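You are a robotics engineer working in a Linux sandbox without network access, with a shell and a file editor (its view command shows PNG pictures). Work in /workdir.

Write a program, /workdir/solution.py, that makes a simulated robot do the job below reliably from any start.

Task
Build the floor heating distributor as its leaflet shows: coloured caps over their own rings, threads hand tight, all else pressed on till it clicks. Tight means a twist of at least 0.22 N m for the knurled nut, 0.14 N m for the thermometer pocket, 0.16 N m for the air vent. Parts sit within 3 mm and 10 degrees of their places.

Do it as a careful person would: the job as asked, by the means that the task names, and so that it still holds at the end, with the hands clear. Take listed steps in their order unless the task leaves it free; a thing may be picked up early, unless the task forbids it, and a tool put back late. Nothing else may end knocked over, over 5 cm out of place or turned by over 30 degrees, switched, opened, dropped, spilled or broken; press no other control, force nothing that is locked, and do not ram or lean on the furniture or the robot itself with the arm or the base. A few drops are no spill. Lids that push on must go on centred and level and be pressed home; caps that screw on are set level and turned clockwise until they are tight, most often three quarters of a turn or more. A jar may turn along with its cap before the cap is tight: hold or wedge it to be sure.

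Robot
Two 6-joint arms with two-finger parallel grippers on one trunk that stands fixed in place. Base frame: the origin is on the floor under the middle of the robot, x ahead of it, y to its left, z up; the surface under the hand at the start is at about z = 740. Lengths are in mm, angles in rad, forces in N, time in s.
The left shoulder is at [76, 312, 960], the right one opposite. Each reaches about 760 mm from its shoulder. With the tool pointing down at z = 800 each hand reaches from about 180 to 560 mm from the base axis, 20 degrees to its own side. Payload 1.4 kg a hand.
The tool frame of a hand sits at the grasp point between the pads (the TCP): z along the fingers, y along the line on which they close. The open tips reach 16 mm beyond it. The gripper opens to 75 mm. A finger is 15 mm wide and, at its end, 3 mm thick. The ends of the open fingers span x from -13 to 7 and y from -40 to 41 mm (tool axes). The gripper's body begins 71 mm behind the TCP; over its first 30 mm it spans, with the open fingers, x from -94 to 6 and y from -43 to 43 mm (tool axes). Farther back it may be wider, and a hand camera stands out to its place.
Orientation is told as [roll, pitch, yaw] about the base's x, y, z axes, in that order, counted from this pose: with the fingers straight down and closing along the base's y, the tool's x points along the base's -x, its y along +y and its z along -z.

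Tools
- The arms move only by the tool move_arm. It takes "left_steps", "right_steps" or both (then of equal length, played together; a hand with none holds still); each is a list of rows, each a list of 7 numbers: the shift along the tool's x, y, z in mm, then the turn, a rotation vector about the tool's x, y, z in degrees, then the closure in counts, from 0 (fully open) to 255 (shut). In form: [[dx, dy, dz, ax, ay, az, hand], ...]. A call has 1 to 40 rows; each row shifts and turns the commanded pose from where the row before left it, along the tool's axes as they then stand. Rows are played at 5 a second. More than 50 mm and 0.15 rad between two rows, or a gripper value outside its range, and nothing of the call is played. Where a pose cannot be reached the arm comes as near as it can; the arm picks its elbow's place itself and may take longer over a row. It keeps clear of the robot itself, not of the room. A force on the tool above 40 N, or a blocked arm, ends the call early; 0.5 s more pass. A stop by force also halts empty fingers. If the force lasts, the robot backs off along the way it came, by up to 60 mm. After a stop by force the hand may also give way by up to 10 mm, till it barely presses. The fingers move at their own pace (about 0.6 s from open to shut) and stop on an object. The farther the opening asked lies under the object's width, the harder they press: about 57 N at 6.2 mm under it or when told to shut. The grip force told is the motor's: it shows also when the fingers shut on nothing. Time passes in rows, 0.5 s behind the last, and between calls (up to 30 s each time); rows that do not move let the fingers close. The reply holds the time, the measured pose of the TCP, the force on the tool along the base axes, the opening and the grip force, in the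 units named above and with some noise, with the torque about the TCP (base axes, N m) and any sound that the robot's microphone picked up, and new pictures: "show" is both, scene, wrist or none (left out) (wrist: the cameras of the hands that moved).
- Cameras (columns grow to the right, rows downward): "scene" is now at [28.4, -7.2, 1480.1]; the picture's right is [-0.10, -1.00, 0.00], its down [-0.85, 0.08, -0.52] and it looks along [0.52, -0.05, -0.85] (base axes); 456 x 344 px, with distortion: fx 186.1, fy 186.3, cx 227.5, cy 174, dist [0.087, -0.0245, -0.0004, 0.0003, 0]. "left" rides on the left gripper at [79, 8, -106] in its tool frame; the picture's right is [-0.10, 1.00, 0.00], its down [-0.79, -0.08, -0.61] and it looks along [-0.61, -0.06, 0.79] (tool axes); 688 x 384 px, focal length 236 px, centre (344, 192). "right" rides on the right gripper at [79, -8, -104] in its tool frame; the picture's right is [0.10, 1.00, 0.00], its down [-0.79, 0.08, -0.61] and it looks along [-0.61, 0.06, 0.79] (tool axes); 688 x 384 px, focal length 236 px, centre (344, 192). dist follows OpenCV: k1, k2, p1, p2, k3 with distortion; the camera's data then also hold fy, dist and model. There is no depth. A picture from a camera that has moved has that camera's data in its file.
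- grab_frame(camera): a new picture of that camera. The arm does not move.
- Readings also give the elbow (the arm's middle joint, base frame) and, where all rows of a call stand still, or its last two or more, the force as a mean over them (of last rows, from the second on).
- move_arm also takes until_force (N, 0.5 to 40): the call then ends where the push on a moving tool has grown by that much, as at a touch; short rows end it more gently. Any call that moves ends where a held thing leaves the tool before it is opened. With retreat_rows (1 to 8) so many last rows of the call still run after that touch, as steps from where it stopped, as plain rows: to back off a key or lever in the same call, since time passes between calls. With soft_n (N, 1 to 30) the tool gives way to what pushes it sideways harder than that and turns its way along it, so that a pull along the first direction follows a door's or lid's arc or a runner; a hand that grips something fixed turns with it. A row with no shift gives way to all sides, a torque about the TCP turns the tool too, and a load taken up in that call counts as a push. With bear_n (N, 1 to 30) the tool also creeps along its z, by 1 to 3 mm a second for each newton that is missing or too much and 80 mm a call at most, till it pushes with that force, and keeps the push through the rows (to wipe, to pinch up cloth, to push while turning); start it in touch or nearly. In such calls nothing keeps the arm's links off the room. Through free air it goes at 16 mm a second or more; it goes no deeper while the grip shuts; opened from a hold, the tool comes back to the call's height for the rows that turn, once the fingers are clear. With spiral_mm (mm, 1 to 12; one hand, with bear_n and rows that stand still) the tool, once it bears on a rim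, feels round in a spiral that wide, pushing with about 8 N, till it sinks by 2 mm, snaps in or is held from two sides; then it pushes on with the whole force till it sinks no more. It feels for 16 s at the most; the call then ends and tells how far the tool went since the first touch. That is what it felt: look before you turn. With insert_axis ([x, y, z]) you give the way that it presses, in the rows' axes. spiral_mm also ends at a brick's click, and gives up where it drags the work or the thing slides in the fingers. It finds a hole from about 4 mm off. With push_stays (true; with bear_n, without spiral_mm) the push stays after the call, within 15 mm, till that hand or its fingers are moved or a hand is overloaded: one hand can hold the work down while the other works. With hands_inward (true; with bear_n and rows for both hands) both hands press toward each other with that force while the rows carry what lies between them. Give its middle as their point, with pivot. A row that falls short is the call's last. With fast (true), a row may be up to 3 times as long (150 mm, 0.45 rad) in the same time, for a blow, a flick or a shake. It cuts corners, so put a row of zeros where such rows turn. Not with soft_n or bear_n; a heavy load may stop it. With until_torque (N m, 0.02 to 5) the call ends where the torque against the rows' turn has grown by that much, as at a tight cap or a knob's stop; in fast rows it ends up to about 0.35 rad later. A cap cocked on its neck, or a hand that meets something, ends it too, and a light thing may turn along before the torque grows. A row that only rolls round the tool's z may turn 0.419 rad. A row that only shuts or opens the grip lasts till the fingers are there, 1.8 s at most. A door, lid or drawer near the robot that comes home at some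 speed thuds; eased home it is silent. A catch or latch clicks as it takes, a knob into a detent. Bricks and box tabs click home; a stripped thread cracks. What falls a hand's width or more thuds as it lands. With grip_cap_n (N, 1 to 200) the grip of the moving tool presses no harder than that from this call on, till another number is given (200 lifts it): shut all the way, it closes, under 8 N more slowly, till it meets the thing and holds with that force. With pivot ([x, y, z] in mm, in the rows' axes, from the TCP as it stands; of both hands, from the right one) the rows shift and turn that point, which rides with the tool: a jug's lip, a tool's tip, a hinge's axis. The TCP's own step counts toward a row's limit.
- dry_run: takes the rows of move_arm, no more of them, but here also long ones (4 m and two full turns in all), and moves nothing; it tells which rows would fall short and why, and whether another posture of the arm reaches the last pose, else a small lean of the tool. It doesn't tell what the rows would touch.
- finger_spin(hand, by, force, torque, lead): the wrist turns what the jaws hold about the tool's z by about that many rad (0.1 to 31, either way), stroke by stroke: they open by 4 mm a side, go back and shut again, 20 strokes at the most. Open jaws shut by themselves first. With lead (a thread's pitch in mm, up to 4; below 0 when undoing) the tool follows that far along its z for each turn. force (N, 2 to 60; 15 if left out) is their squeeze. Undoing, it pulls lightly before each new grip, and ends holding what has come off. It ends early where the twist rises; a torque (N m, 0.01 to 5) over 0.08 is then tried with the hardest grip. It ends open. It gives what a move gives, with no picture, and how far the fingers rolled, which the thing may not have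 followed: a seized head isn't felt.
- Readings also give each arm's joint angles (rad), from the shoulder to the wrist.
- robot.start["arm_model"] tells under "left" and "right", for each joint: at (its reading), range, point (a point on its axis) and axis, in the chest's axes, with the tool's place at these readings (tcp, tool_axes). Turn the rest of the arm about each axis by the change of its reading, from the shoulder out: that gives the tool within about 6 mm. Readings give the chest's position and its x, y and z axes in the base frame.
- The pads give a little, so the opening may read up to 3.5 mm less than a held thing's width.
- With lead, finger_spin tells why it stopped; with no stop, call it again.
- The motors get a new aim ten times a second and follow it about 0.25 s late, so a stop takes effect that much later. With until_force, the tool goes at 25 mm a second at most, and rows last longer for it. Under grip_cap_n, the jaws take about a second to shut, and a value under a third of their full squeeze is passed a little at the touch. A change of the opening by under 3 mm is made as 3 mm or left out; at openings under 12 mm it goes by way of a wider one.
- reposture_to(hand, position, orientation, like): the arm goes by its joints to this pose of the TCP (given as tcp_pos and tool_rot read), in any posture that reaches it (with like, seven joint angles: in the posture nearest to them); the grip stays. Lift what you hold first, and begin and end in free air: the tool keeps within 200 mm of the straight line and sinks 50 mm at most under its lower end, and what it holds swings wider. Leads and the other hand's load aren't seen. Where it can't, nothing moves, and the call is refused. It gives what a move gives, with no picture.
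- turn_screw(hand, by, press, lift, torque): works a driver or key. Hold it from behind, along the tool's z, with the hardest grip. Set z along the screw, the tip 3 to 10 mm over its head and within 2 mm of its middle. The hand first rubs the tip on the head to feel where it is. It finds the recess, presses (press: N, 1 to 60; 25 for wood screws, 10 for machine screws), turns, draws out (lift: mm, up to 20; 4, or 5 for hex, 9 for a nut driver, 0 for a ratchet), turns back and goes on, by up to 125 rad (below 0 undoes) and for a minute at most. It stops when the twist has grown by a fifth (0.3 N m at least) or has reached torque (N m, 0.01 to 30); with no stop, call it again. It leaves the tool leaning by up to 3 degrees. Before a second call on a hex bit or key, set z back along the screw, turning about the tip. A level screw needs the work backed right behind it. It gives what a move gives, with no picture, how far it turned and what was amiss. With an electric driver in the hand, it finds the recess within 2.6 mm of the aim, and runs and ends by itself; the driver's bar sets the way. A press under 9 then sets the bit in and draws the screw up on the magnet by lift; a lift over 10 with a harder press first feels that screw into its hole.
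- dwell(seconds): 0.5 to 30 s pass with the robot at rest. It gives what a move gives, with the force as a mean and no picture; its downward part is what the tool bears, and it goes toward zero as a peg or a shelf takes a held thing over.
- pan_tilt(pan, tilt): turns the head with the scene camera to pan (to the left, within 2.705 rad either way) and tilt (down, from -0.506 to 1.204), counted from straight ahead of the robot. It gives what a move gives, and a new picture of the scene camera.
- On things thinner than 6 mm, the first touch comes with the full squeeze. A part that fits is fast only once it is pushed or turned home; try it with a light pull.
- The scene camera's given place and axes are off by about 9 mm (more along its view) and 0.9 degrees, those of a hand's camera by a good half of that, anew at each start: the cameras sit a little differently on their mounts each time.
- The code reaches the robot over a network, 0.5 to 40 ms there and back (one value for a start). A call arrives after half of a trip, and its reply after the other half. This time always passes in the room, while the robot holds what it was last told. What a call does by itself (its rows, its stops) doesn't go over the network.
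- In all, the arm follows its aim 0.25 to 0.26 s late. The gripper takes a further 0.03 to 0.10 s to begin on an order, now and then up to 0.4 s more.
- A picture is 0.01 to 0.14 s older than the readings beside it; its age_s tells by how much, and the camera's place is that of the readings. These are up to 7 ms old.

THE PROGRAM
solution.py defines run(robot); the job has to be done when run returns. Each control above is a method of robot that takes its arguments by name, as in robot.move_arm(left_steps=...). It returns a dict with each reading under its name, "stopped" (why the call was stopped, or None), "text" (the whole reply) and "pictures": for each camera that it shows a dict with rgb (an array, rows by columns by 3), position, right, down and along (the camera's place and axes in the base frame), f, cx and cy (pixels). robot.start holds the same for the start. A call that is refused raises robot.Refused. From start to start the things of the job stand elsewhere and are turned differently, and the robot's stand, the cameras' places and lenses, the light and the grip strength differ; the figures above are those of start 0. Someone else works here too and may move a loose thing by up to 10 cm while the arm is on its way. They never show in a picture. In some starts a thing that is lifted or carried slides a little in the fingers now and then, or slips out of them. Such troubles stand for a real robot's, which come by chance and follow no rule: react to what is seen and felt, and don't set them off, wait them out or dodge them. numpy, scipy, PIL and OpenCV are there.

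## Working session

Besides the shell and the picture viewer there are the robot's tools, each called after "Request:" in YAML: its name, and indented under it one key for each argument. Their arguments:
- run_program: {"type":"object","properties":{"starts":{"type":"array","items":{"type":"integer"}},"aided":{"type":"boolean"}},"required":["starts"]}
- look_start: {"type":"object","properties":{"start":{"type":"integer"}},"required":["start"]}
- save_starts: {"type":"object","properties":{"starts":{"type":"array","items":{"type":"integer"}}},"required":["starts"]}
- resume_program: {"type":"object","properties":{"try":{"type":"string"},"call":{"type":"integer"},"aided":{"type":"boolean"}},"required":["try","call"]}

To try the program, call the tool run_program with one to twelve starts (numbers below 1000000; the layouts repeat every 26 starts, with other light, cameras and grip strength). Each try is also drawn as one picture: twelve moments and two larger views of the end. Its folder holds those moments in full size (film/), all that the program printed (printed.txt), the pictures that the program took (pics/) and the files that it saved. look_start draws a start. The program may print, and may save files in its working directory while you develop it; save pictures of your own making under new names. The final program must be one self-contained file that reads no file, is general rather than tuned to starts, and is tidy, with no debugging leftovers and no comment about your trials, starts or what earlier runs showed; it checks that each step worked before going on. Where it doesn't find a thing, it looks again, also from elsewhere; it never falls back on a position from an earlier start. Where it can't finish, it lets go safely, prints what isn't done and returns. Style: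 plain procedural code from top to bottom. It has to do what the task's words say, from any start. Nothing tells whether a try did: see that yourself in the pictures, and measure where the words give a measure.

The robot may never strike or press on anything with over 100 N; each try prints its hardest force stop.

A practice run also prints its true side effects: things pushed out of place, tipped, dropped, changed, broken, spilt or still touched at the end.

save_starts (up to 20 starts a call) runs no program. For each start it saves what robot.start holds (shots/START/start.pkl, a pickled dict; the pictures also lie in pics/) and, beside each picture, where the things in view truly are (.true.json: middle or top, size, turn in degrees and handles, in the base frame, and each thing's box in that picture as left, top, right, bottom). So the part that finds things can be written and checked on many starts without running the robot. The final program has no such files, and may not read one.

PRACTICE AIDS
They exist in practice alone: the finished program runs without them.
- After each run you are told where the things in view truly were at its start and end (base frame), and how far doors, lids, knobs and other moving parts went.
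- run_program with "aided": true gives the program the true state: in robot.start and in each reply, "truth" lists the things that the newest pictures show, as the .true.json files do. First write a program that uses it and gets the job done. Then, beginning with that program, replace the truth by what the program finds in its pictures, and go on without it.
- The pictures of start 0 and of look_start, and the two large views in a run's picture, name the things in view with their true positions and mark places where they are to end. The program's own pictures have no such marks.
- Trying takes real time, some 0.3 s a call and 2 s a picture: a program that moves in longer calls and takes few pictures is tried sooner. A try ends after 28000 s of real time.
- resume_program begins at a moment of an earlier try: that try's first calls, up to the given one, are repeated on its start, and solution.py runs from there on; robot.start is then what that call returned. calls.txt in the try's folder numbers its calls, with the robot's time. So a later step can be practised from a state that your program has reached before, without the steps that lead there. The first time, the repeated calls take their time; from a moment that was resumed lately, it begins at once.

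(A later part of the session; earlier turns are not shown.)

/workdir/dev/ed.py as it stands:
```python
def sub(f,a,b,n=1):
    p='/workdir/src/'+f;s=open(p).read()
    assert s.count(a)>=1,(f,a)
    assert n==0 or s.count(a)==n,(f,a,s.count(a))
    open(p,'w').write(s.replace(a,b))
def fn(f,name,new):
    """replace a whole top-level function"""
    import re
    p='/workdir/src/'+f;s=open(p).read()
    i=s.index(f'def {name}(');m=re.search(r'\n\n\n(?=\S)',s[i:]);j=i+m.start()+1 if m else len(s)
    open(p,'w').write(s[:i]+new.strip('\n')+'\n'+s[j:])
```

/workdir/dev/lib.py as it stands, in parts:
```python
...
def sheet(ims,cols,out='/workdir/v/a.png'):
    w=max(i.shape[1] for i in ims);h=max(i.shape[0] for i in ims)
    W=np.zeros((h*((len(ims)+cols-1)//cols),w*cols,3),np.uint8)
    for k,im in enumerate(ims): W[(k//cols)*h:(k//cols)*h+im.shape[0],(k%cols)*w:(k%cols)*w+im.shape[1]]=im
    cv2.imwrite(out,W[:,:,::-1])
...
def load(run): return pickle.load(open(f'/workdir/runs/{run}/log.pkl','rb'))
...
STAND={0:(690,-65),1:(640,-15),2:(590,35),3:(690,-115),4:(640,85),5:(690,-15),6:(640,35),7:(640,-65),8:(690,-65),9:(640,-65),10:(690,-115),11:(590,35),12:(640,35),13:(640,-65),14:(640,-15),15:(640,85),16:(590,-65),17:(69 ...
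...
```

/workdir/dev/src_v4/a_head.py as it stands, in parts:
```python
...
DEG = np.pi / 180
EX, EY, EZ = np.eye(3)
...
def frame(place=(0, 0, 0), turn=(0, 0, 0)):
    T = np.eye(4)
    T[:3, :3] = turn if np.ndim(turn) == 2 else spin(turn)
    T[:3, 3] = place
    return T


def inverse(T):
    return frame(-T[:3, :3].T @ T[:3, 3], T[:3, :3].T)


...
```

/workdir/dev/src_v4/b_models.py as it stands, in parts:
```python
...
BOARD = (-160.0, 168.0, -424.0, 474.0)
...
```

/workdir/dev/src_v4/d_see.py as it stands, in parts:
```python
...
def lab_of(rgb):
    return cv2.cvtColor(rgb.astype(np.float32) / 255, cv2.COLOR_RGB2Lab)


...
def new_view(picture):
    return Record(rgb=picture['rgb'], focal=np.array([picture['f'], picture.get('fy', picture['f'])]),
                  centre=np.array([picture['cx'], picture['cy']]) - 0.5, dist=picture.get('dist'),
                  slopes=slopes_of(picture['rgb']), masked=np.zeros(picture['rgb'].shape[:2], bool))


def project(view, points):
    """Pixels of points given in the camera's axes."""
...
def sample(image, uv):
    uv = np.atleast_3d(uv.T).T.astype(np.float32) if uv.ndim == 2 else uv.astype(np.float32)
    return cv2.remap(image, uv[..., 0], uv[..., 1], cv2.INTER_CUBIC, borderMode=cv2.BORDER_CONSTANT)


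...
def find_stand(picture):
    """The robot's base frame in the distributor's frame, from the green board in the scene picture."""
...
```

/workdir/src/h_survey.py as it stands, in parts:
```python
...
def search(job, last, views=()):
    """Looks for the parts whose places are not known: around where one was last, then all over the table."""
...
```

View /workdir/v/a.png

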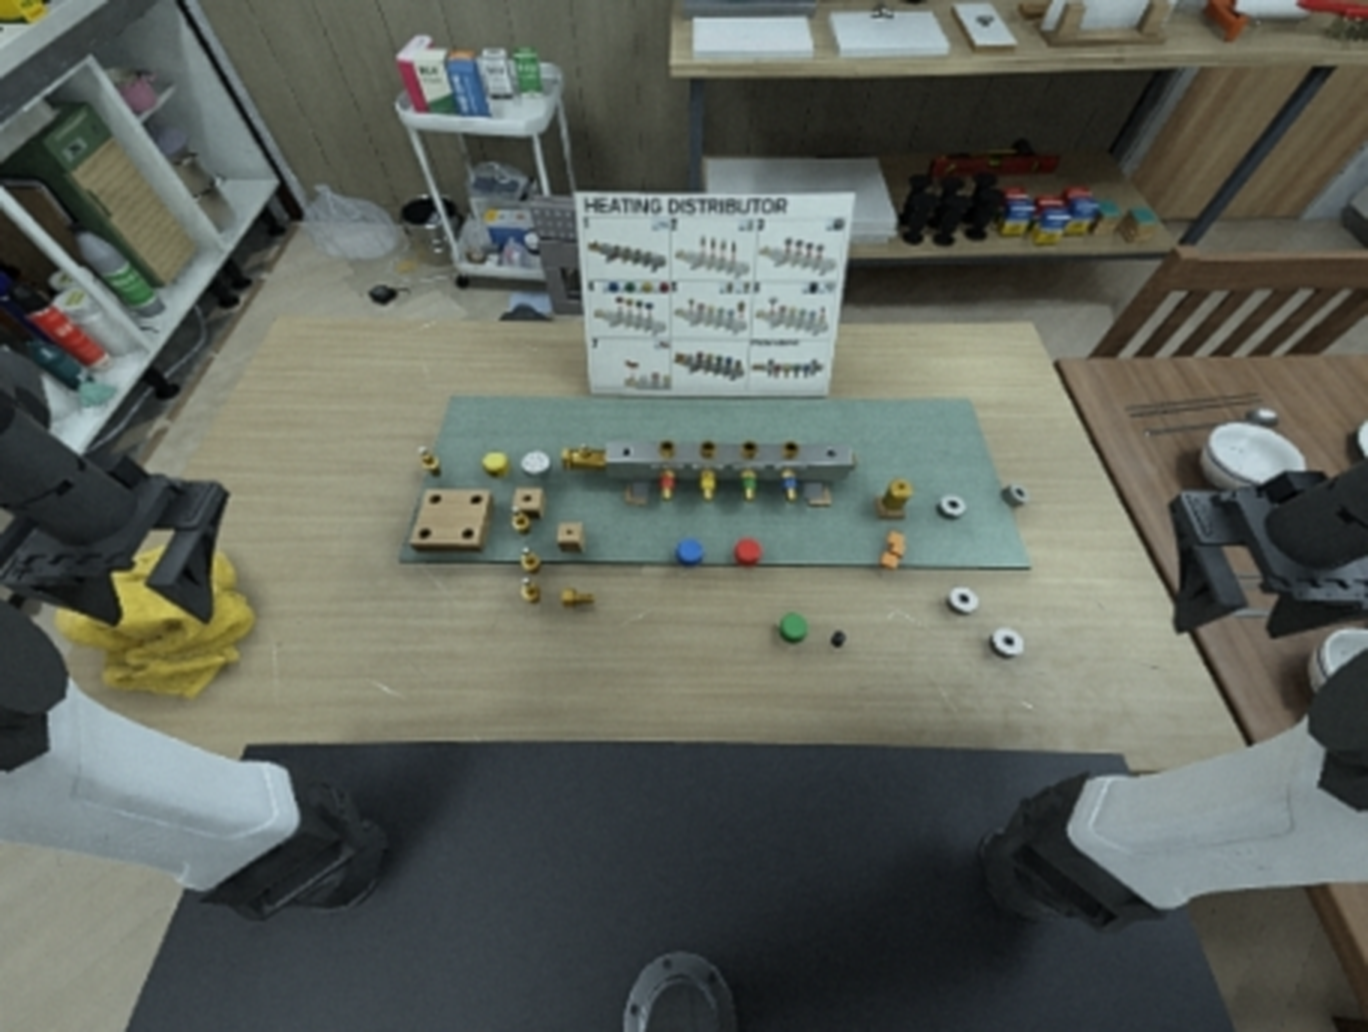

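```bash
cd /workdir/dev; cat ../src/b_models.py; cat > t31.py <<'E'
from lib import *
from PIL import Image
f='/workdir/runs/021_start49/pics/004_scene'
p=json.load(open(f+'.json'));p['rgb']=np.array(Image.open(f+'.png').convert('RGB'))
picture=p
view = new_view(picture)
axes = np.array([picture['right'], picture['down'], picture['along']]).T
cell, x0, y0 = 5.0, 200.0, -900.0
x, y = np.meshgrid(np.arange(x0, 1150, cell), np.arange(y0, 900, cell), indexing='ij')
ground = np.stack([x, y, np.full(x.shape, 749.0)], -1)
lab = sample(lab_of(view.rgb), project(view, (ground - picture['position']) @ axes))
green = cv2.GaussianBlur(np.clip(-lab[..., 1] - 0.15 * lab[..., 2], -6, 6), (0, 0), 1)
rgb=sample(view.rgb,project(view, (ground - picture['position']) @ axes))
def g(a,lo,hi): return np.dstack([np.clip((a-lo)/(hi-lo)*255,0,255).astype(np.uint8)]*3)
sheet([cv2.resize(i[::-1,::-1],None,fx=2,fy=2) for i in (rgb,g(green,-6,6),g(lab[...,1],-15,10),g(lab[...,2],-10,25))],2)
print(inverse(find_stand(p))[:3,3])
print(lab[(650-200)//5,(200+900)//5],lab[(400-200)//5,(200+900)//5])
E
python3 t31.py
```

```text
# ------------------------------------------------------------------------ the things of this job

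TABLE = -9.0
BOARD = (-160.0, 168.0, -424.0, 474.0)
BENCH = (-420.0, 150.0, -595.0, 625.0)  # the free part of the table
BAR_TOP, SEAT_TOP = 55.4, 69.7
COLOURS = ('red', 'yellow', 'green', 'blue')
SEATS = (93.0, 31.0, -31.0, -93.0)
POCKET_Y, VENT_Y, SPINDLE_Y = 155.0, -155.0, 218.0
# The wooden holders: x, y, half width, height, bore radius, offset of the bores.
HOLDERS = {'insert': (-100, 405, 46.8, 26, 8.4, 30), 'pocket': (-70, 300, 18.6, 30, 6.4, 0),
           'dial': (-130, 230, 15.4, 33, 3.4, 0), 'vent': (-65, -245, 18.5, 13.5, 6.1, 0)}


def distributor():
    pieces = block('steel', -20, 20, -185, 185, 16.2, BAR_TOP)
    for colour, y in zip(COLOURS, SEATS):
        pieces += lathe('brass', [(11.9, BAR_TOP), (11.9, SEAT_TOP)], frame((0, y, 0)))
        pieces += bore(7.3, frame((0, y, SEAT_TOP)))
        outlet = frame((0, y, 31.3), -90 * DEG * EY)
        pieces += lathe('brass', [(8.3, 20), (8.3, 33)], outlet, 6) + lathe(colour, [(9.3, 33), (9.3, 51.3)], outlet)
        pieces += lathe('brass', [(6.1, 51.3), (6.1, 69.8)], outlet)
    pieces += bore(5.9, frame((0, POCKET_Y, BAR_TOP))) + bore(5.9, frame((0, VENT_Y, BAR_TOP)))
    pipe, neck = frame((0, 0, 35.7), -90 * DEG * EX), frame((0, SPINDLE_Y, 0))
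    pieces += lathe('brass', [(15.4, 185), (15.4, 241.2)], pipe) + lathe('brass', [(15.1, 241.2), (15.1, 252.7)], pipe, 6)
    return pieces + lathe('brass', [(8.6, 35.7), (8.6, 59.4)], neck) + block('steel', -3.4, 3.4, -3.4, 3.4, 59.4, 69.2, neck)


def holes(name):
    """Where the holder for this kind of part has its bores."""
    x, y, *_, offset = HOLDERS[name]
    return sorted({(x + a * offset, y + b * offset) for a in (1, -1) for b in (1, -1)})


def board():
    pieces = block('board', *BOARD, TABLE, 0)
    for name, (x, y, half, height, radius, _) in HOLDERS.items():
        pieces += block('wood', x - half, x + half, y - half, y + half, 0, height)
        for hole in holes(name):
            pieces += bore(radius, frame((*hole, height)))
    return pieces


FIXTURE = solid(distributor() + board())

# A finger's sections along the tool's z: z, x of the edge near the camera, x of the far edge, thickness.
FINGER = np.array([[13, 7.0, -6.7, 1.4], [4, 7.0, -15.0, 3.3], [-5, 6.9, -21.5, 4.8], [-18, 8.7, -29.7, 6.1],
                   [-30, 8.4, -37.5, 11.6], [-50, 9.0, -53.0, 19.3]])
OPEN = 75.0


def gripper(width):
    """The gripper's pieces in the tool's axes, at this opening."""
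    sections = [(-72, 9, -62, 26), (-56, 9, -57, 24), *FINGER[::-1], (16, 3, -4, 1.2)]
    pieces = block('black', -94, 8, -52, 52, -101, -68)
    for side in (1, -1):
        rings = [np.array([[near, 0, z], [near, thick, z], [far, thick, z], [far, 0, z]]) for z, near, far, thick in sections]
        rings = [(ring + width / 2 * EY) * (1, side, 1) for ring in rings]
        pieces += [('black', low, high) for low, high in zip(rings, rings[1:])]
    return pieces


def new_kind(name, pieces, rests):
    """rests: the tilts of its axis, in degrees, in which it can lie still."""
    corners = np.vstack([np.vstack(piece[1:]) for piece in pieces])
    return Record(name=name, shape=solid(pieces), stuff=pieces[0][0], corners=corners, height=round(corners[:, 2].max()),
                  reach=length(corners - (0, 0, corners[:, 2].max() / 2)).max(), rests=rests, holds=None)


FLIPPED = frame(turn=np.pi * EX)
KINDS = {kind.name: kind for kind in [
    new_kind('insert', lathe('brass', [(6.6, 0), (7.3, 1.2), (7.3, 24), (11.3, 24), (11.3, 27), (6.6, 27), (6.6, 45.8)])
             + lathe('steel', [(3.8, 45.8), (3.8, 60)]), (0, 81, 103)),
    new_kind('nut', lathe('steel', [(17, 0), (17, 18)]) + bore(7.3, frame((0, 0, 18))) + bore(12.4, FLIPPED), (0, 90, 180)),
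    *[new_kind(colour, lathe(colour, [(18, 0), (18, 19.8), (14.6, 23)]) + bore(4.2, FLIPPED), (0, 90, 180)) for colour in COLOURS],
    new_kind('pocket', lathe('brass', [(4.8, 0), (5.6, 1.2), (5.6, 28)]) + lathe('brass', [(11.65, 28), (11.65, 42)], sides=6)
             + bore(3.2, frame((0, 0, 42))), (0, 75, 90, 180)),
    new_kind('dial', lathe('steel', [(2.7, 0), (2.7, 31), (20.7, 31), (20.7, 43.7)]), (0, 60, 90, 180)),
    new_kind('vent', lathe('brass', [(5.25, 0), (5.25, 9), (7.2, 9), (15.8, 17.7), (15.8, 53.7), (3.65, 53.7), (3.65, 66)]), (0, 90)),
    new_kind('tip', lathe('black', [(8, 0), (8, 13.6), (4.7, 15.3)]) + bore(4, FLIPPED), (0, 90, 180)),
    new_kind('handle', block('orange', -8.8, 8.8, -8.8, 8.8, 0, 15.5) + block('orange', -2.9, 2.9, 9.4, 29.7, 3.8, 24)
             + block('orange', -2.9, 2.9, -29.7, -9.4, 3.8, 24) + lathe('bore', [(4.1, -0.05), (4.1, 0.05)], FLIPPED, 4),
             (0, 90, 123, 180)),
]}


def new_seat(name, y, home, loose, mouth, clear=None, twist=0):
    """Heights of the part's lower end: at home, how much higher it stops unfastened, where it has to find its way in,
    and where it is clear of the seat; twist is what makes its thread tight."""
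    return Record(kind=KINDS[name], pose=frame((0, y, home)), loose=loose, mouth=mouth, clear=clear or mouth, twist=twist,
                  clicks=name != 'insert' and not twist, part=None, done=False, fast=False, presses=0, turned=0)


def leaflet():
    """The seats, in the order in which they are filled."""
    return [*[new_seat('insert', y, 45.7, 0, SEAT_TOP) for y in SEATS],
            *[new_seat('nut', y, 60, 4.5, 78.5, 105.7, twist=0.22) for y in SEATS],
            *[new_seat(colour, y, 92.5, 1, 105.7) for colour, y in zip(COLOURS, SEATS)],
            new_seat('pocket', POCKET_Y, 27.4, 4.5, BAR_TOP, twist=0.14), new_seat('vent', VENT_Y, 45.3, 4.5, BAR_TOP, twist=0.16),
            new_seat('dial', POCKET_Y, 38.4, 1, 69.4), new_seat('tip', VENT_Y, 101, 1, 111.3),
            new_seat('handle', SPINDLE_Y, 59.4, 1, 69.2)]


def ground(points):
    """The height of the board or the table under the points."""
    x, y = points[..., 0], points[..., 1]
    return np.where((x > BOARD[0]) & (x < BOARD[1]) & (y > BOARD[2]) & (y < BOARD[3]), 0.0, TABLE)


def middle(kind, pose):
    return carry(pose, (0, 0, kind.height / 2))


def resting(kind, place, yaw, tilt):
    """The pose of a part that rests with its middle over the place and its top tilted toward the yaw."""
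    T = frame((place[0], place[1], 0), spin(yaw * EZ) @ spin(tilt * EY)) @ frame((0, 0, -kind.height / 2))
    corners = carry(T, kind.corners)
    floor = BAR_TOP if abs(place[0]) < 20 and abs(place[1]) < 185 else ground(corners)
    return raised(T, (floor - corners[:, 2]).max())
[ 635. -240.  749.]
[ 56.18 -11.3    8.06] [42.54 -3.35 10.18]
```

View /workdir/v/a.png

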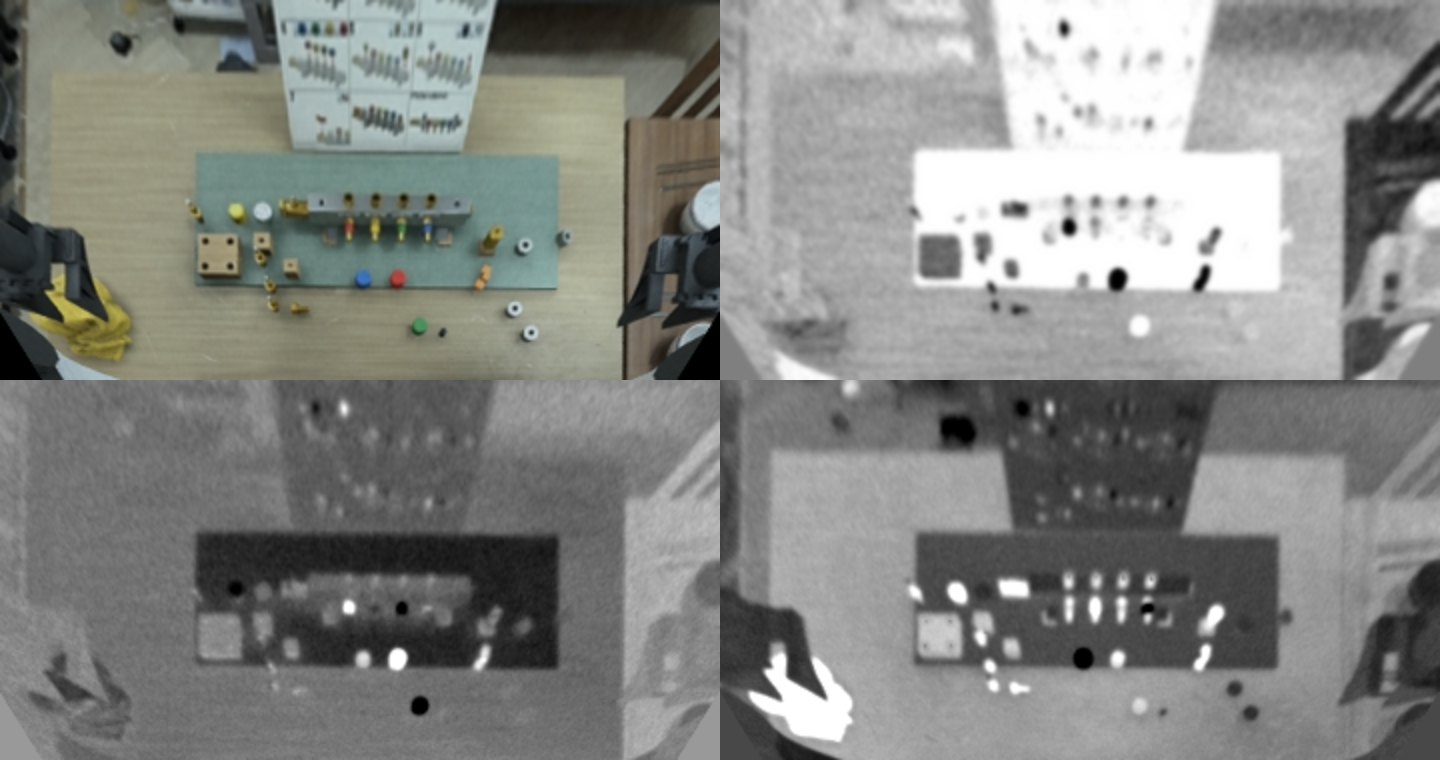

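Request:
save_starts:
  starts: [200,201,202,203,204,205,206,207,208,209,210,211,212,213,214,215,216,217,218,219]

```text
shots/200: start.pkl, pics/000_scene.true.json, pics/000_right.true.json, pics/000_left.true.json
shots/201: start.pkl, pics/000_scene.true.json, pics/000_right.true.json, pics/000_left.true.json
shots/202: start.pkl, pics/000_scene.true.json, pics/000_right.true.json, pics/000_left.true.json
shots/203: start.pkl, pics/000_scene.true.json, pics/000_right.true.json, pics/000_left.true.json
shots/204: start.pkl, pics/000_scene.true.json, pics/000_right.true.json, pics/000_left.true.json
shots/205: start.pkl, pics/000_scene.true.json, pics/000_right.true.json, pics/000_left.true.json
shots/206: start.pkl, pics/000_scene.true.json, pics/000_right.true.json, pics/000_left.true.json
shots/207: start.pkl, pics/000_scene.true.json, pics/000_right.true.json, pics/000_left.true.json
shots/208: start.pkl, pics/000_scene.true.json, pics/000_right.true.json, pics/000_left.true.json
shots/209: start.pkl, pics/000_scene.true.json, pics/000_right.true.json, pics/000_left.true.json
shots/210: start.pkl, pics/000_scene.true.json, pics/000_right.true.json, pics/000_left.true.json
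shots/211: start.pkl, pics/000_scene.true.json, pics/000_right.true.json, pics/000_left.true.json
shots/212: start.pkl, pics/000_scene.true.json, pics/000_right.true.json, pics/000_left.true.json
shots/213: start.pkl, pics/000_scene.true.json, pics/000_right.true.json, pics/000_left.true.json
shots/214: start.pkl, pics/000_scene.true.json, pics/000_right.true.json, pics/000_left.true.json
shots/215: start.pkl, pics/000_scene.true.json, pics/000_right.true.json, pics/000_left.true.json
shots/216: start.pkl, pics/000_scene.true.json, pics/000_right.true.json, pics/000_left.true.json
shots/217: start.pkl, pics/000_scene.true.json, pics/000_right.true.json, pics/000_left.true.json
shots/218: start.pkl, pics/000_scene.true.json, pics/000_right.true.json, pics/000_left.true.json
shots/219: start.pkl, pics/000_scene.true.json, pics/000_right.true.json, pics/000_left.true.json
```

Request:
save_starts:
  starts: [220,221,222,223,224,225,226,227,228,229,230,231,232,233,234,235,236,237,238,239]

```text
shots/220: start.pkl, pics/000_scene.true.json, pics/000_right.true.json, pics/000_left.true.json
shots/221: start.pkl, pics/000_scene.true.json, pics/000_right.true.json, pics/000_left.true.json
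shots/222: start.pkl, pics/000_scene.true.json, pics/000_right.true.json, pics/000_left.true.json
shots/223: start.pkl, pics/000_scene.true.json, pics/000_right.true.json, pics/000_left.true.json
shots/224: start.pkl, pics/000_scene.true.json, pics/000_right.true.json, pics/000_left.true.json
shots/225: start.pkl, pics/000_scene.true.json, pics/000_right.true.json, pics/000_left.true.json
shots/226: start.pkl, pics/000_scene.true.json, pics/000_right.true.json, pics/000_left.true.json
shots/227: start.pkl, pics/000_scene.true.json, pics/000_right.true.json, pics/000_left.true.json
shots/228: start.pkl, pics/000_scene.true.json, pics/000_right.true.json, pics/000_left.true.json
shots/229: start.pkl, pics/000_scene.true.json, pics/000_right.true.json, pics/000_left.true.json
shots/230: start.pkl, pics/000_scene.true.json, pics/000_right.true.json, pics/000_left.true.json
shots/231: start.pkl, pics/000_scene.true.json, pics/000_right.true.json, pics/000_left.true.json
shots/232: start.pkl, pics/000_scene.true.json, pics/000_right.true.json, pics/000_left.true.json
shots/233: start.pkl, pics/000_scene.true.json, pics/000_right.true.json, pics/000_left.true.json
shots/234: start.pkl, pics/000_scene.true.json, pics/000_right.true.json, pics/000_left.true.json
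shots/235: start.pkl, pics/000_scene.true.json, pics/000_right.true.json, pics/000_left.true.json
shots/236: start.pkl, pics/000_scene.true.json, pics/000_right.true.json, pics/000_left.true.json
shots/237: start.pkl, pics/000_scene.true.json, pics/000_right.true.json, pics/000_left.true.json
shots/238: start.pkl, pics/000_scene.true.json, pics/000_right.true.json, pics/000_left.true.json
shots/239: start.pkl, pics/000_scene.true.json, pics/000_right.true.json, pics/000_left.true.json
```

Request:
save_starts:
  starts: [240,241,242,243,244,245,246,247,248,249,250,251,252,253,254,255,256,257,258,259]

```text
shots/240: start.pkl, pics/000_scene.true.json, pics/000_right.true.json, pics/000_left.true.json
shots/241: start.pkl, pics/000_scene.true.json, pics/000_right.true.json, pics/000_left.true.json
shots/242: start.pkl, pics/000_scene.true.json, pics/000_right.true.json, pics/000_left.true.json
shots/243: start.pkl, pics/000_scene.true.json, pics/000_right.true.json, pics/000_left.true.json
shots/244: start.pkl, pics/000_scene.true.json, pics/000_right.true.json, pics/000_left.true.json
shots/245: start.pkl, pics/000_scene.true.json, pics/000_right.true.json, pics/000_left.true.json
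shots/246: start.pkl, pics/000_scene.true.json, pics/000_right.true.json, pics/000_left.true.json
shots/247: start.pkl, pics/000_scene.true.json, pics/000_right.true.json, pics/000_left.true.json
shots/248: start.pkl, pics/000_scene.true.json, pics/000_right.true.json, pics/000_left.true.json
shots/249: start.pkl, pics/000_scene.true.json, pics/000_right.true.json, pics/000_left.true.json
shots/250: start.pkl, pics/000_scene.true.json, pics/000_right.true.json, pics/000_left.true.json
shots/251: start.pkl, pics/000_scene.true.json, pics/000_right.true.json, pics/000_left.true.json
shots/252: start.pkl, pics/000_scene.true.json, pics/000_right.true.json, pics/000_left.true.json
shots/253: start.pkl, pics/000_scene.true.json, pics/000_right.true.json, pics/000_left.true.json
shots/254: start.pkl, pics/000_scene.true.json, pics/000_right.true.json, pics/000_left.true.json
shots/255: start.pkl, pics/000_scene.true.json, pics/000_right.true.json, pics/000_left.true.json
shots/256: start.pkl, pics/000_scene.true.json, pics/000_right.true.json, pics/000_left.true.json
shots/257: start.pkl, pics/000_scene.true.json, pics/000_right.true.json, pics/000_left.true.json
shots/258: start.pkl, pics/000_scene.true.json, pics/000_right.true.json, pics/000_left.true.json
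shots/259: start.pkl, pics/000_scene.true.json, pics/000_right.true.json, pics/000_left.true.json
```

```bash
cd /workdir/dev; cp -r ../src src_v5; cat > e40.py <<'E'
from ed import *
fn('d_see.py','find_stand','''def find_stand(picture):
    """The robot's base frame in the distributor's frame, from the green board in the scene picture.

    Whatever the camera's colour cast, there is some shade that parts the board from the table on all sides."""
    view = new_view(picture)
    axes = np.array([picture['right'], picture['down'], picture['along']]).T
    cell, x0, y0 = 5.0, 200.0, -900.0
    x, y = np.meshgrid(np.arange(x0, 1150, cell), np.arange(y0, 900, cell), indexing='ij')
    ground = np.stack([x, y, np.full(x.shape, 749.0)], -1)
    lab = sample(lab_of(view.rgb), project(view, (ground - picture['position']) @ axes))
    green = cv2.GaussianBlur(-lab[..., 1] - 0.15 * lab[..., 2], (0, 0), 1)
    i, j = np.meshgrid(np.arange(-70, 71), np.arange(-120, 121), indexing='ij')
    best = (-np.inf,)
    for yaw in np.arange(-15, 16) * DEG:
        u, v = cell * (i * np.cos(yaw) + j * np.sin(yaw)), cell * (j * np.cos(yaw) - i * np.sin(yaw))
        outside = np.maximum.reduce([BOARD[0] - u, u - BOARD[1], BOARD[2] - v, v - BOARD[3]])
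        pattern = -np.tanh(outside / 8) * np.exp(-(outside / 40) ** 2) * ((u < 100) | (abs(v) > 300))
        pattern[pattern > 0] *= -pattern[pattern < 0].sum() / pattern[pattern > 0].sum()
        for shade in range(-9, 16, 3):
            score = cv2.filter2D(np.tanh((green - shade) / 3), -1, pattern.astype(np.float32), borderType=cv2.BORDER_REPLICATE)
            row, column = np.unravel_index(score.argmax(), score.shape)
            best = max(best, (score[row, column], x0 + cell * row, y0 + cell * column, yaw))
    return inverse(frame((best[1], best[2], 749), best[3] * EZ))
''')
E
python3 e40.py; cat > t32.py <<'E'
from lib import *
from PIL import Image
from multiprocessing import Pool
fs=sorted(glob.glob('/workdir/shots/*/pics/000_scene.png'))+sorted(glob.glob('/workdir/runs/02[01]*/pics/*_scene.png'))
def one(f):
    s=int(re.search(r'(?:shots/|start)(\d+)',f).group(1))
    p=json.load(open(f[:-4]+'.json'));p['rgb']=np.array(Image.open(f).convert('RGB'))
    t=time.time();S=inverse(find_stand(p));t=time.time()-t
    return f,s,S[:2,3]-STAND[s%26],np.degrees(np.arctan2(S[1,0],S[0,0])),t
with Pool(4) as P:R=P.map(one,fs)
for r in R:
    if np.abs(r[2]).max()>25 or abs(r[3])>2.5: print(r)
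print(len(R),np.std([r[2] for r in R],0),np.mean([r[2] for r in R],0),np.mean([r[4] for r in R]))
E
nproc; OMP_NUM_THREADS=1 python3 t32.py
```

```text
2
('/workdir/shots/2/pics/000_scene.png', 2, array([25.,  5.]), np.float64(-1.0), 1.5404319763183594)
('/workdir/shots/203/pics/000_scene.png', 203, array([30.,  0.]), np.float64(0.0), 2.797283411026001)
('/workdir/shots/240/pics/000_scene.png', 240, array([ 5., 25.]), np.float64(1.0), 2.6509525775909424)
('/workdir/runs/020_start30/pics/000_scene.png', 30, array([  -5., -125.]), np.float64(-1.0), 1.4296183586120605)
('/workdir/runs/020_start49/pics/000_scene.png', 49, array([   0., -115.]), np.float64(-1.0), 2.655895233154297)
('/workdir/runs/021_start37/pics/003_scene.png', 37, array([-30.,   0.]), np.float64(1.0), 2.344928503036499)
('/workdir/runs/021_start37/pics/031_scene.png', 37, array([-30.,   0.]), np.float64(1.0), 2.8036880493164062)
('/workdir/runs/021_start49/pics/000_scene.png', 49, array([   0., -115.]), np.float64(-1.0), 1.7261021137237549)
135 [12.64 21.38] [-4.37 -2.63] 2.2857173142609772
```

```bash
cd /workdir/dev; cat > t33.py <<'E'
from lib import *
from PIL import Image
from multiprocessing import Pool
fs=[f for f in sorted(glob.glob('/workdir/runs/021*/pics/*_scene.png')) if '000_' not in f]+sorted(glob.glob('/workdir/shots/2[0-2]?/pics/000_scene.png'))
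def one(a):
    k,f=a;rng=np.random.default_rng(k)
    s=int(re.search(r'(?:shots/|start)(\d+)',f).group(1))
    g=np.exp(rng.normal(0,0.05,3)+rng.normal(0,0.2))
    p=json.load(open(f[:-4]+'.json'));p['rgb']=np.clip(np.array(Image.open(f).convert('RGB'))*g,0,255).astype(np.uint8)
    t=time.time();S=inverse(find_stand(p));t=time.time()-t
    return f,g,S[:2,3]-STAND[s%26],np.degrees(np.arctan2(S[1,0],S[0,0])),t
with Pool(2) as P:R=P.map(one,list(enumerate(fs*3)))
for r in R:
    if np.abs(r[2]).max()>30 or abs(r[3])>2.5: print(r)
print(len(R),np.std([r[2] for r in R],0),np.mean([r[2] for r in R],0),np.mean([r[4] for r in R]))
E
OMP_NUM_THREADS=1 python3 t33.py; cat ../src/i_skills.py ../src/j_run.py
```

```text
('/workdir/shots/209/pics/000_scene.png', array([1.1 , 1.03, 1.25]), array([-20.,  30.]), np.float64(1.0), 1.0474326610565186)
('/workdir/runs/021_start37/pics/003_scene.png', array([1.33, 1.34, 1.41]), array([ -20., -150.]), np.float64(1.0), 1.051898717880249)
('/workdir/shots/205/pics/000_scene.png', array([1.55, 1.79, 1.55]), array([-265.,  330.]), np.float64(-10.0), 1.0823242664337158)
('/workdir/shots/214/pics/000_scene.png', array([1.33, 1.22, 1.18]), array([  20., -175.]), np.float64(1.0), 1.0932774543762207)
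('/workdir/shots/222/pics/000_scene.png', array([1.47, 1.38, 1.44]), array([  30., -190.]), np.float64(0.0), 1.1043469905853271)
165 [24.12 37.08] [-4.06 -0.7 ] 1.0673754171891645


# ------------------------------------------------------------------------ taking and setting down

def close_on(job, arm, tool, width):
    """Comes down with open jaws to this pose of the tool and shuts them on something of this width."""
    aim = steer(job, arm, tool, (14, 5, 0))
    if length((tool_pose(arm) - tool)[:3, 3]) > 1.5 and not held_up(arm, tool):
        glide(job, arm, aim)
    dbg(job, 'close_on', miss=change(tool, tool_pose(arm)), tool=tool, force=arm.force)  #DBG
    if held_up(arm, tool) or length((tool_pose(arm) - tool)[:3, 3]) > 5:
        raise Trouble('the fingers are held up')
    play(job, arm, [0])
    check_grip(arm, width)


def check_grip(arm, width):
    if abs(arm.width + 1.2 - width) > 4:
        raise Trouble(f'the jaws closed to {arm.width:.0f} mm on a part of {width:.0f} mm')


def approach(job, plan):
    """Brings a hand over the part and looks at it, till the best grasp lies right below; tells that grasp."""
    grasp = choose_grasp(job, plan)
    for looks in range(5):
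        if grasp.cost == np.inf:
            raise Trouble('the part cannot be taken')
        arm = grasp.arm
        dbg(job, 'grasp', kind=plan.part.kind.name, arm=arm.name, cost=grasp.cost, awkward=grasp.awkward, makeshift=grasp.makeshift, tool=grasp.tool, width=grasp.width, pose=plan.part.pose)  #DBG
        reach(job, arm, raised(grasp.tool, HOVER), grasp.opening)
        if looks < 4:
            see_again(job, arm, plan.part)
            grasp = choose_grasp(job, plan, near=grasp)
        if grasp.cost < np.inf and grasp.arm is arm and abs(grasp.opening - arm.width) < 3:
            step = change(tool_pose(arm), raised(grasp.tool, HOVER))
            if length(step[:3]) < 11 and length(step[3:]) < 0.22:
                break
    return grasp


def take(job, plan):
    """Picks the part up from where it lies."""
    part, grasp = plan.part, approach(job, plan)
    arm = grasp.arm
    arm.opening = grasp.opening
    part.failed.append(grasp.tool)
    try:
        glide(job, arm, raised(grasp.tool, HOVER - 8), rest=0)
        close_on(job, arm, grasp.tool, grasp.width)
    except Trouble as trouble:
        raise trouble if len(part.failed) % 3 else not_there(job, part)
    miss = change(grasp.tool, tool_pose(arm))
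    arm.hold = arm.grasped = nudge(-miss * (1, 0, 1, 0, 1, 0)) @ inverse(grasp.tool) @ part.pose
    arm.part, arm.span, arm.makeshift, arm.sagged = part, grasp.width, grasp.makeshift, []
    arm.taken_from, part.arm, part.pose = (tool_pose(arm), part.pose), arm, None
    rise(job, arm)
    part.failed.pop()
    see_hold(job, arm, look(job, arm), (0, 15, 30, -15) if part.kind.name == 'pocket' else (0,))


def let_go(job, arm, pose=None):
    """Opens the jaws and lifts the hand; a part that it held stays in this pose."""
    if arm.part:
        arm.part.arm, arm.part.pose, arm.part = None, pose, None
    play(job, arm, [arm.opening])
    rise(job, arm)


def set_down(job, arm, tool, pose):
    """Lets go of the held part with the tool in one pose, so that it rests in the other, unless it has slid on the way."""
    part, kind = arm.part, arm.part.kind
    dbg(job, 'set_down', kind=kind.name, tool=tool, pose=pose)  #DBG
    reach(job, arm, raised(tool, HOVER - 12))
    if not see_hold(job, arm, look(job, arm)):
        floor, lowest = (carry(T, kind.corners)[:, 2].min() for T in (pose, tool @ arm.hold))
        glide(job, arm, raised(steer(job, arm, raised(tool, max(floor - lowest, 0)), (10, 3)), -1), pace=2)
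        let_go(job, arm, shifted(pose, (middle(kind, held_pose(arm)) - middle(kind, pose)) * (1, 1, 0)))
        part.known = not arm.makeshift
        see_again(job, arm, part)


# --------------------------------------------------------------------------------- filling a seat

# Where a part feels for its way in, one after another: mm beyond the seat's axis as the hand sees it, and to the left.
AIMS = ((0, 0), (-1, 0), (0.6, 0), (-0.4, 1.3), (-0.4, -1.3), (2.2, 0), (-2.4, 0), (1, 1.8), (1, -1.8), (3.8, 0))


def axis_of(job, view, seat):
    """Where the seat's mouth is seen: on the part that bears it, if there is one."""
    mouth = np.r_[seat.pose[:2, 3], seat.mouth]
    bases = [other.part for other in job.seats if other.done and other.pose[1, 3] == seat.pose[1, 3]][:1]
    for base in bases:
        mark, pose = seen_at(job, [view], base.kind, base.seat.pose, (0.4, 0.4, 1, 0.008, 0.008, 0.2), base)
        dbg(job, 'axis_of', kind=base.kind.name, mark=mark, pose=pose)  #DBG
        if mark > LIKELY:
            return np.r_[carry(pose @ inverse(base.seat.pose), mouth)[:2], seat.mouth]
    return mouth


def feel_down(job, arm, seat, aim):
    """Lowers the held part from its seat's mouth, where aim has the tool, as long as it follows; tells whether it went in."""
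    stop = seat.pose[2, 3] + seat.loose
    for height in np.maximum(np.arange(seat.mouth - 6, stop - 7, -6), stop - 2):
        glide(job, arm, raised(aim, height - seat.mouth), pace=2)
        x, y, z = held_pose(arm)[:3, 3] - (*seat.pose[:2, 3], 0)
        dbg(job, 'feel', height=height, foot=np.array([x, y, z]), force=arm.force)  #DBG
        if z > height + 3.6 or np.hypot(x, y) > 4:
            break
    return z < seat.mouth - 2.8 and np.hypot(x, y) < 4


def wriggle(job, arm, seat):
    """Works a part that has begun to go in down to its stop; tells whether it got there."""
    pose = held_pose(arm)
    tool = frame((*seat.pose[:2, 3], pose[2, 3]), spin(np.cross(pose[:3, 2], EZ)) @ pose[:3, :3]) @ inverse(arm.hold)
    stop, pad = seat.pose[2, 3] + seat.loose, carry(tool, PADS[0][0])
    turns = [T for T in (turned(tool, seat.pose[:3, 3], a * DEG * EZ) for a in (0, 4, 0, -4, 0, 0)) if room(arm, T) > 0]
    play(job, arm, [q for T in turns for q in [pushing(arm, T, pad, 6)] * 2])
    glide(job, arm, raised(tool, stop - 1 - pose[2, 3]), pace=5)
    dbg(job, 'wriggle', was=pose[:3, 3], foot=held_pose(arm)[:3, 3])  #DBG
    return held_pose(arm)[2, 3] < stop + 2.5


def put_in(job, arm, seat, pose):
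    """Brings the held part to its seat and feels for the way in; tells whether it is in."""
    def tool_at(place):
        return frame(place, pose[:3, :3]) @ inverse(arm.hold)

    dbg(job, 'put_in', kind=seat.kind.name, arm=arm.name, tool=tool_at(pose[:3, 3]))  #DBG
    reach(job, arm, tool_at((*pose[:2, 3], seat.clear + 12)))
    job.clicked, seat.fast, seat.presses, seat.turned = False, False, 0, 0
    for along, across in AIMS:
        view = look(job, arm)
        if see_hold(job, arm, view):
            return False
        tool, mouth, foot_point = tool_pose(arm), axis_of(job, view, seat), arm.hold[:3, 3]
        away = np.r_[unit(tool[:2, 2] - tool[:2, 0]), 0]
        along += 4 * (0.42 + tool[2, 0])  # a leaning hand is pushed ahead as the part touches
        if seat.clear > seat.mouth and held_pose(arm)[2, 3] > seat.clear:
            steer(job, arm, tool_at(mouth), (seat.clear - seat.mouth + 4,), foot_point)
        aim = steer(job, arm, tool_at(mouth + along * away + across * np.cross(EZ, away)), (8, 4.5, 2.5), foot_point)
        dbg(job, 'aimed', along=along, across=across, mouth=mouth, foot=held_pose(arm)[:3, 3])  #DBG
        if feel_down(job, arm, seat, aim):
            if held_pose(arm)[2, 3] < seat.pose[2, 3] + seat.loose + 1 or wriggle(job, arm, seat) or seat.clicks:
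                return True
        glide(job, arm, raised(aim, 4), pace=4, rest=0)
        glide(job, arm, raised(tool_at(mouth), seat.clear - seat.mouth + 12))
    arm.makeshift = True
    raise Trouble('the part does not go in')


def push(job, arm, tool, point, forces):
    """Pushes down with one force after another till something clicks; tells whether the part gave way."""
    free = motor_joints(arm, tool)[0]
    for force in forces:
        aim, backlash = pushing(arm, tool, point, force), np.clip(arm.q - free, -0.04, 0.04) * (1, 1, 1, 0, 0, 0)
        stop = play(job, arm, swing(arm, aim_of(arm), aim + backlash * (force > 10), 14), rest=2, expected=('blocked', 'force'))
        dbg(job, 'push', force=force, read=arm.force, moved=(tool_pose(arm) - tool)[:3, 3], lag=(aim_of(arm) - arm.q) / DEG, off=(arm.q - free) / DEG, stop=stop, clicked=job.clicked)  #DBG
        gave_way = length(arm.q - free) > 0.02 + 0.6 * length(aim - free)
        if stop or gave_way or job.clicked or arm.force[2] > 36:
            break
    return gave_way


def press_home(job, arm, seat, tool):
    """Presses the gripped part on till it clicks, lets go and looks at it.

    Where pressing brings no click time and again, a light pull tells whether the part is fast already."""
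    point = np.r_[seat.pose[:2, 3], carry(tool, PADS[0][0])[2]]
    eased = raised(tool, min(seat.pose[2, 3] + seat.loose - (tool @ arm.hold)[2, 3], 0))
    seat.presses += 1
    gave_way = push(job, arm, tool, point, (5, 10, 15, 19, 23, 27, 31, 35, 39, 43) if seat.clicks else (6,))
    play(job, arm, swing(arm, aim_of(arm), motor_joints(arm, eased)[0], 18))
    if not gave_way and not job.clicked:
        seat.fast |= not seat.clicks or seat.presses >= 3 and not push(job, arm, tool, point, (-5,))
    let_go(job, arm, seat.pose)
    seat.fast, job.clicked = seat.fast or job.clicked, False
    seat.done = check_seat(job, arm, seat) < 3 and seat.fast


def check_seat(job, arm, seat):
    """Looks at the part in its seat; tells how far it stands above its place."""
    part = seat.part
    for views in (lambda: [look(job, arm)], lambda: inspect(job, middle(part.kind, seat.pose), 2)):
        views = views()
        fits = [seen_at(job, views, part.kind, raised(seat.pose, by), (1, 1, 2, 0.02, 0.02, 0.3), part) for by in (0, 4.5) if views]
        mark, pose = max(fits, key=lambda fit: fit[0], default=(0, None))
        dbg(job, 'check_seat', kind=part.kind.name, mark=mark, off=None if pose is None else change(seat.pose, pose))  #DBG
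        if mark > LIKELY - 0.1:
            return pose[2, 3] - seat.pose[2, 3]
    lose(job, part, seat.pose[:3, 3])
    raise Trouble('the part is not in its seat')


def deliver(job, arm, plan):
    """Puts the held part into its seat if it is held well for that, and else down where it can be taken better."""
    seat, part = plan.seat, plan.part
    cost, pose = (np.inf, None) if arm.makeshift else choose_seating(arm, plan)
    if cost > DIRECT and plan.spots is None:
        add_detours(job, plan)
    other_cost, *place = (np.inf,) if plan.spots is None else choose_place(arm, plan)
    dbg(job, 'deliver', seat=cost, place=other_cost)  #DBG
    if other_cost < cost:
        plan.lying[length(plan.spots[:, :2] - place[1][:2, 3]) < 40] += 0.5
        set_down(job, arm, *place)
    elif cost == np.inf:
        set_down(job, arm, *arm.taken_from)
    elif put_in(job, arm, seat, pose):
        part.seat, seat.part = seat, part
        if seat.twist:
            let_go(job, arm, raised(seat.pose, seat.loose))
            check_seat(job, arm, seat)
        else:
            press_home(job, arm, seat, frame((*seat.pose[:2, 3], held_pose(arm)[2, 3]), pose[:3, :3]) @ inverse(arm.hold))


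def grip_in_seat(job, arm, seat, tool, width, opening):
    arm.opening = opening
    reach(job, arm, raised(tool, HOVER - 10), opening)
    check_seat(job, arm, seat)
    reach(job, arm, raised(tool, HOVER - 10))
    close_on(job, arm, tool, width)


def press_again(job, seat):
    """Takes a new and steep hold of a part that sits in its seat, and presses it home."""
    holds, heights, offers = holds_of(seat.kind), height_map(job, (seat.part,)), []
    for arm in job.arms:
        k, tools, cost = seatings(arm, heights, seat, holds.tool, holds.width, holds.opening)
        offers += [(c + holds.cost[j] + 2 * (1 + T[2, 2]), arm, j, T) for c, j, T in zip(cost, k, tools) if c < np.inf]
    if not offers:
        raise Trouble('the seat is out of reach')
    _, arm, k, tool = min(offers, key=lambda offer: offer[0])
    grip_in_seat(job, arm, seat, raised(tool, seat.loose), holds.width[k], holds.opening[k])
    arm.hold = inverse(tool) @ seat.pose
    press_home(job, arm, seat, raised(tool, seat.loose))


# ---------------------------------------------------------------------------------------- threads

RESERVE = 10 * DEG  # of a stroke, for the last twist


def choose_stroke(job, seat):
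    """The arm and hold that turn the part farthest at a time: the tool's pose at no turn, and the stroke's ends."""
    holds, heights, best = holds_of(seat.kind), height_map(job, (seat.part,)), Record(gain=-np.inf)
    turns = np.arange(-110, 111, 5) * DEG
    spun = seat.pose @ np.array([frame(turn=a * EZ) for a in turns])
    upright = (holds.tool[:, 2, 2] < -0.25) & (holds.tool[:, 2, 0] <= 0) & (abs(holds.tool[:, 2, 1]) < 0.01)
    for arm, k in product(job.arms, np.flatnonzero(upright)):
        cost = awkwardness(arm, heights, spun @ holds.tool[k], holds.width[k], holds.opening[k], 10)
        for steps in range(32, 4, -1):
            worst = np.lib.stride_tricks.sliding_window_view(cost, steps + 1).max(1)
            stroke = steps * 5 * DEG - RESERVE
            flats = 60 * DEG if seat.kind.name == 'pocket' and stroke > 59 * DEG else 0
            stroke = flats * int(stroke / flats + 0.01) if flats else stroke
            gain = np.log(stroke) - worst.min() - holds.cost[k] + 0.3 * bool(flats)
            if gain > best.gain:
                start = turns[worst.argmin() + steps]
                best = Record(gain=gain, arm=arm, tool=seat.pose @ holds.tool[k], width=holds.width[k], opening=holds.opening[k],
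                              start=start, end=start - stroke, flats=flats)
    if best.gain == -np.inf:
        raise Trouble('the seat is out of reach')
    return best


def turn_of(arm):
    """How far the tool, with level jaws, is turned about the upright."""
    jaw = tool_pose(arm)[:3, 1]
    return np.arctan2(-jaw[0], jaw[1])


def twist_on(arm, seat):
    """The torque with which the part in the seat resists a clockwise turn."""
    lever = (tool_pose(arm) - seat.pose)[:3, 3] @ foot(arm)[:3, :3]
    return arm.torque[2] + np.cross(lever, arm.force)[2] / 1000


def screw_in(job, seat):
    """Turns the part in the seat clockwise, stroke by stroke, till it is tight."""
    stroke, axis = choose_stroke(job, seat), seat.pose[:3, 3]
    arm, point, firm = stroke.arm, carry(stroke.tool, PADS[0][0]), 1.6 * seat.twist + 0.07
    dbg(job, 'stroke', arm=arm.name, start=stroke.start / DEG, end=stroke.end / DEG, tool=stroke.tool, gain=stroke.gain)  #DBG

    def arc(a, b, pace, force=0):
        turns = np.linspace(a, b, int(np.ceil(abs(b - a) / (pace * DEG) + 0.01)) + 1)[1:]
        return [pushing(arm, turned(stroke.tool, axis, turn * EZ), np.r_[axis[:2], point[2]], force) for turn in turns]

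    def tightness():
        """Twists on by degrees; tells 2 if the part then resists with far more than what is asked, 1 for a good deal more."""
        start, twists = turn_of(arm), []
        for turn in start - RESERVE * np.array([0.06, 0.12, 0.18, 0.26, 0.36, 0.5, 0.65, 0.8, 1]):
            play(job, arm, arc(turn, turn, 8), rest=2)
            twists.append(twist_on(arm, seat))
            if twists[-1] > firm:
                break
        dbg(job, 'tight', twists=np.round(twists, 2), turned=(start - turn_of(arm)) / DEG)  #DBG
        play(job, arm, arc(turn_of(arm), turn_of(arm), 8), rest=0)
        return 2 if twists[-1] > firm else int(np.median(twists[-3:]) > seat.twist + 0.08)

    grip_in_seat(job, arm, seat, turned(stroke.tool, axis, (stroke.start + stroke.end) / 2 * EZ), stroke.width, stroke.opening)
    tight = 0
    for _ in range(int(1800 * DEG / (stroke.start - stroke.end)) + 3):
        start = turn_of(arm)
        slow = np.clip(start - (960 * DEG - seat.turned), stroke.end, start)
        quick, gentle = arc(start, slow, 8, 2), arc(slow, stroke.end, 2.5, 2)
        for leg in [quick + gentle[:5], *(gentle[k:k + 5] for k in range(5, len(gentle), 5))]:
            stop = play(job, arm, leg, rest=0, expected=('torque',), until_torque=0.25)
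            if stop or twist_on(arm, seat) > firm:
                break
        seat.turned += start - turn_of(arm)
        dbg(job, 'turned', total=seat.turned / DEG, twist=twist_on(arm, seat), stop=bool(stop), width=arm.width, pad=carry(tool_pose(arm), PADS[0][0]), force=arm.force)  #DBG
        if stop or tight or twist_on(arm, seat) > seat.twist:
            tight += int(twist_on(arm, seat) > firm) + tightness()
        if tight >= 2:
            break
        here, start = turn_of(arm), stroke.start
        if stroke.flats:
            start = here + stroke.flats * np.floor((start + 4 * DEG - here) / stroke.flats)
        back = arc(here, start, 8)
        play(job, arm, [*arc(here, here, 8), arm.opening, *back, back[-1], 0], rest=0)
        check_grip(arm, stroke.width)
    let_go(job, arm)
    seat.done = check_seat(job, arm, seat) < 2.2 and tight > 0


# ---------------------------------------------------------------------------------------- the job

DIRECT = 1.6  # the cost up to which a part is brought to its seat without a thought of setting it down on the way


def best_plan(job, seat):
    """The plan for the loose part that is brought to the seat most easily, or for one that is in its way."""
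    plans = [new_plan(job, part, seat) for part in job.parts if part.kind is seat.kind and part.pose is not None and not part.seat]
    if not plans:
        raise Trouble('the part is not found')
    costs = [choose_grasp(job, plan).cost for plan in plans]
    if min(costs) > DIRECT:
        for plan in plans:
            add_detours(job, plan)
        costs = [choose_grasp(job, plan).cost for plan in plans]
    if min(costs) < np.inf:
        return plans[np.argmin(costs)]
    places = np.array([seat.pose[:3, 3]] + [plan.part.pose[:3, 3] for plan in plans])
    others = [(length(part.pose[:3, 3] - places).min(), part) for part in job.parts if part.pose is not None and not part.seat]
    for distance, other in sorted(others, key=lambda item: item[0]):
        if distance < 160 and other.kind is not seat.kind and other.cleared < 2:
            plan = new_plan(job, other, next(own for own in job.seats if own.kind is other.kind and not own.done))
            add_detours(job, plan)
            if choose_grasp(job, plan).cost < np.inf:
                other.cleared += 1
                return plan
    for plan in plans:
        lose(job, plan.part, plan.part.pose[:3, 3])
    raise Trouble('the part cannot be taken')


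def advance(job, seat):
    """Does the next thing that the seat needs."""
    holder = next((arm for arm in job.arms if arm.part), None)
    if holder:
        holder.makeshift |= job.plan.seat is not seat
        deliver(job, holder, job.plan)
    elif job.lost_at is not None:
        place, job.lost_at = job.lost_at, None
        search(job, place)
    elif seat.part:
        (screw_in if seat.twist else press_again)(job, seat)
    else:
        job.plan = best_plan(job, seat)
        take(job, job.plan)


def recover(job):
    """After a trouble: notes a part that has left the fingers, lets go of one that is in its seat, and lifts the hands."""
    for arm in job.arms:
        if arm.part and arm.width < 0.5 * arm.span:
            lose(job, arm.part, tool_pose(arm)[:3, 3])
        if not arm.parked:
            try:
                if arm.part and not arm.part.seat:
                    rise(job, arm)
                else:
                    let_go(job, arm, arm.part and arm.part.seat.pose)
            except Trouble as trouble:
                print(f'While lifting the {arm.name} hand: {trouble}.')


def fill(job, seat):
    """Works on the seat till it is done; tells whether that came about."""
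    job.searches, job.clicked = 0, False
    for _ in range(30):
        try:
            advance(job, seat)
        except Trouble as trouble:
            print(f'{seat.kind.name}: {trouble}.')
            dbg(job, 'trouble', text=str(trouble))  #DBG
            recover(job)
            if job.lost_at is None and any(part.kind is seat.kind for part in missing(job)):
                job.lost_at = seat.pose[:3, 3] - 150 * EX
        if seat.done:
            seat.part.pose = seat.pose
            dbg(job, 'done', kind=seat.kind.name)  #DBG
        if seat.done or job.searches >= 3:
            break
    return seat.done


def clear_hands(job):
    """Sets down what a hand still holds and parks both arms."""
    for arm in job.arms * 3:
        try:
            if arm.part:
                arm.makeshift = True
                deliver(job, arm, job.plan)
            if not arm.part:
                park(job, arm)
        except Trouble:
            recover(job)


def new_job(robot):
    seats = leaflet()
    parts = [Record(kind=seat.kind, pose=None, arm=None, seat=None, known=False, failed=[], cleared=0) for seat in seats]
    job = Record(robot=robot, arms=[new_arm('left', 1), new_arm('right', -1)], seats=seats, parts=parts, plan=None,
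                 lost_at=None, searches=0, empty_spots=[], clicked=False, grey=np.zeros(3))
    take_readings(job, robot.start)
    for arm in job.arms:
        arm.command = arm.read
    return job


def run(robot):
    job = new_job(robot)
    try:
        views = get_to_know(job)
        dbg(job, 'found', parts=[(part.kind.name, part.pose, getattr(part, 'mark', 0)) for part in job.parts], arms=[vars(arm) for arm in job.arms])  #DBG
        search(job, np.array([-200.0, 0, 10]), views)
        del views
        for seat in job.seats:
            if not fill(job, seat):
                break
    except Trouble as trouble:
        print(f'Stopped: {trouble}.')
    clear_hands(job)
    left = [seat.kind.name for seat in job.seats if not seat.done]
    print('Not done: ' + ', '.join(left) + '.' if left else 'The distributor is built.')
```

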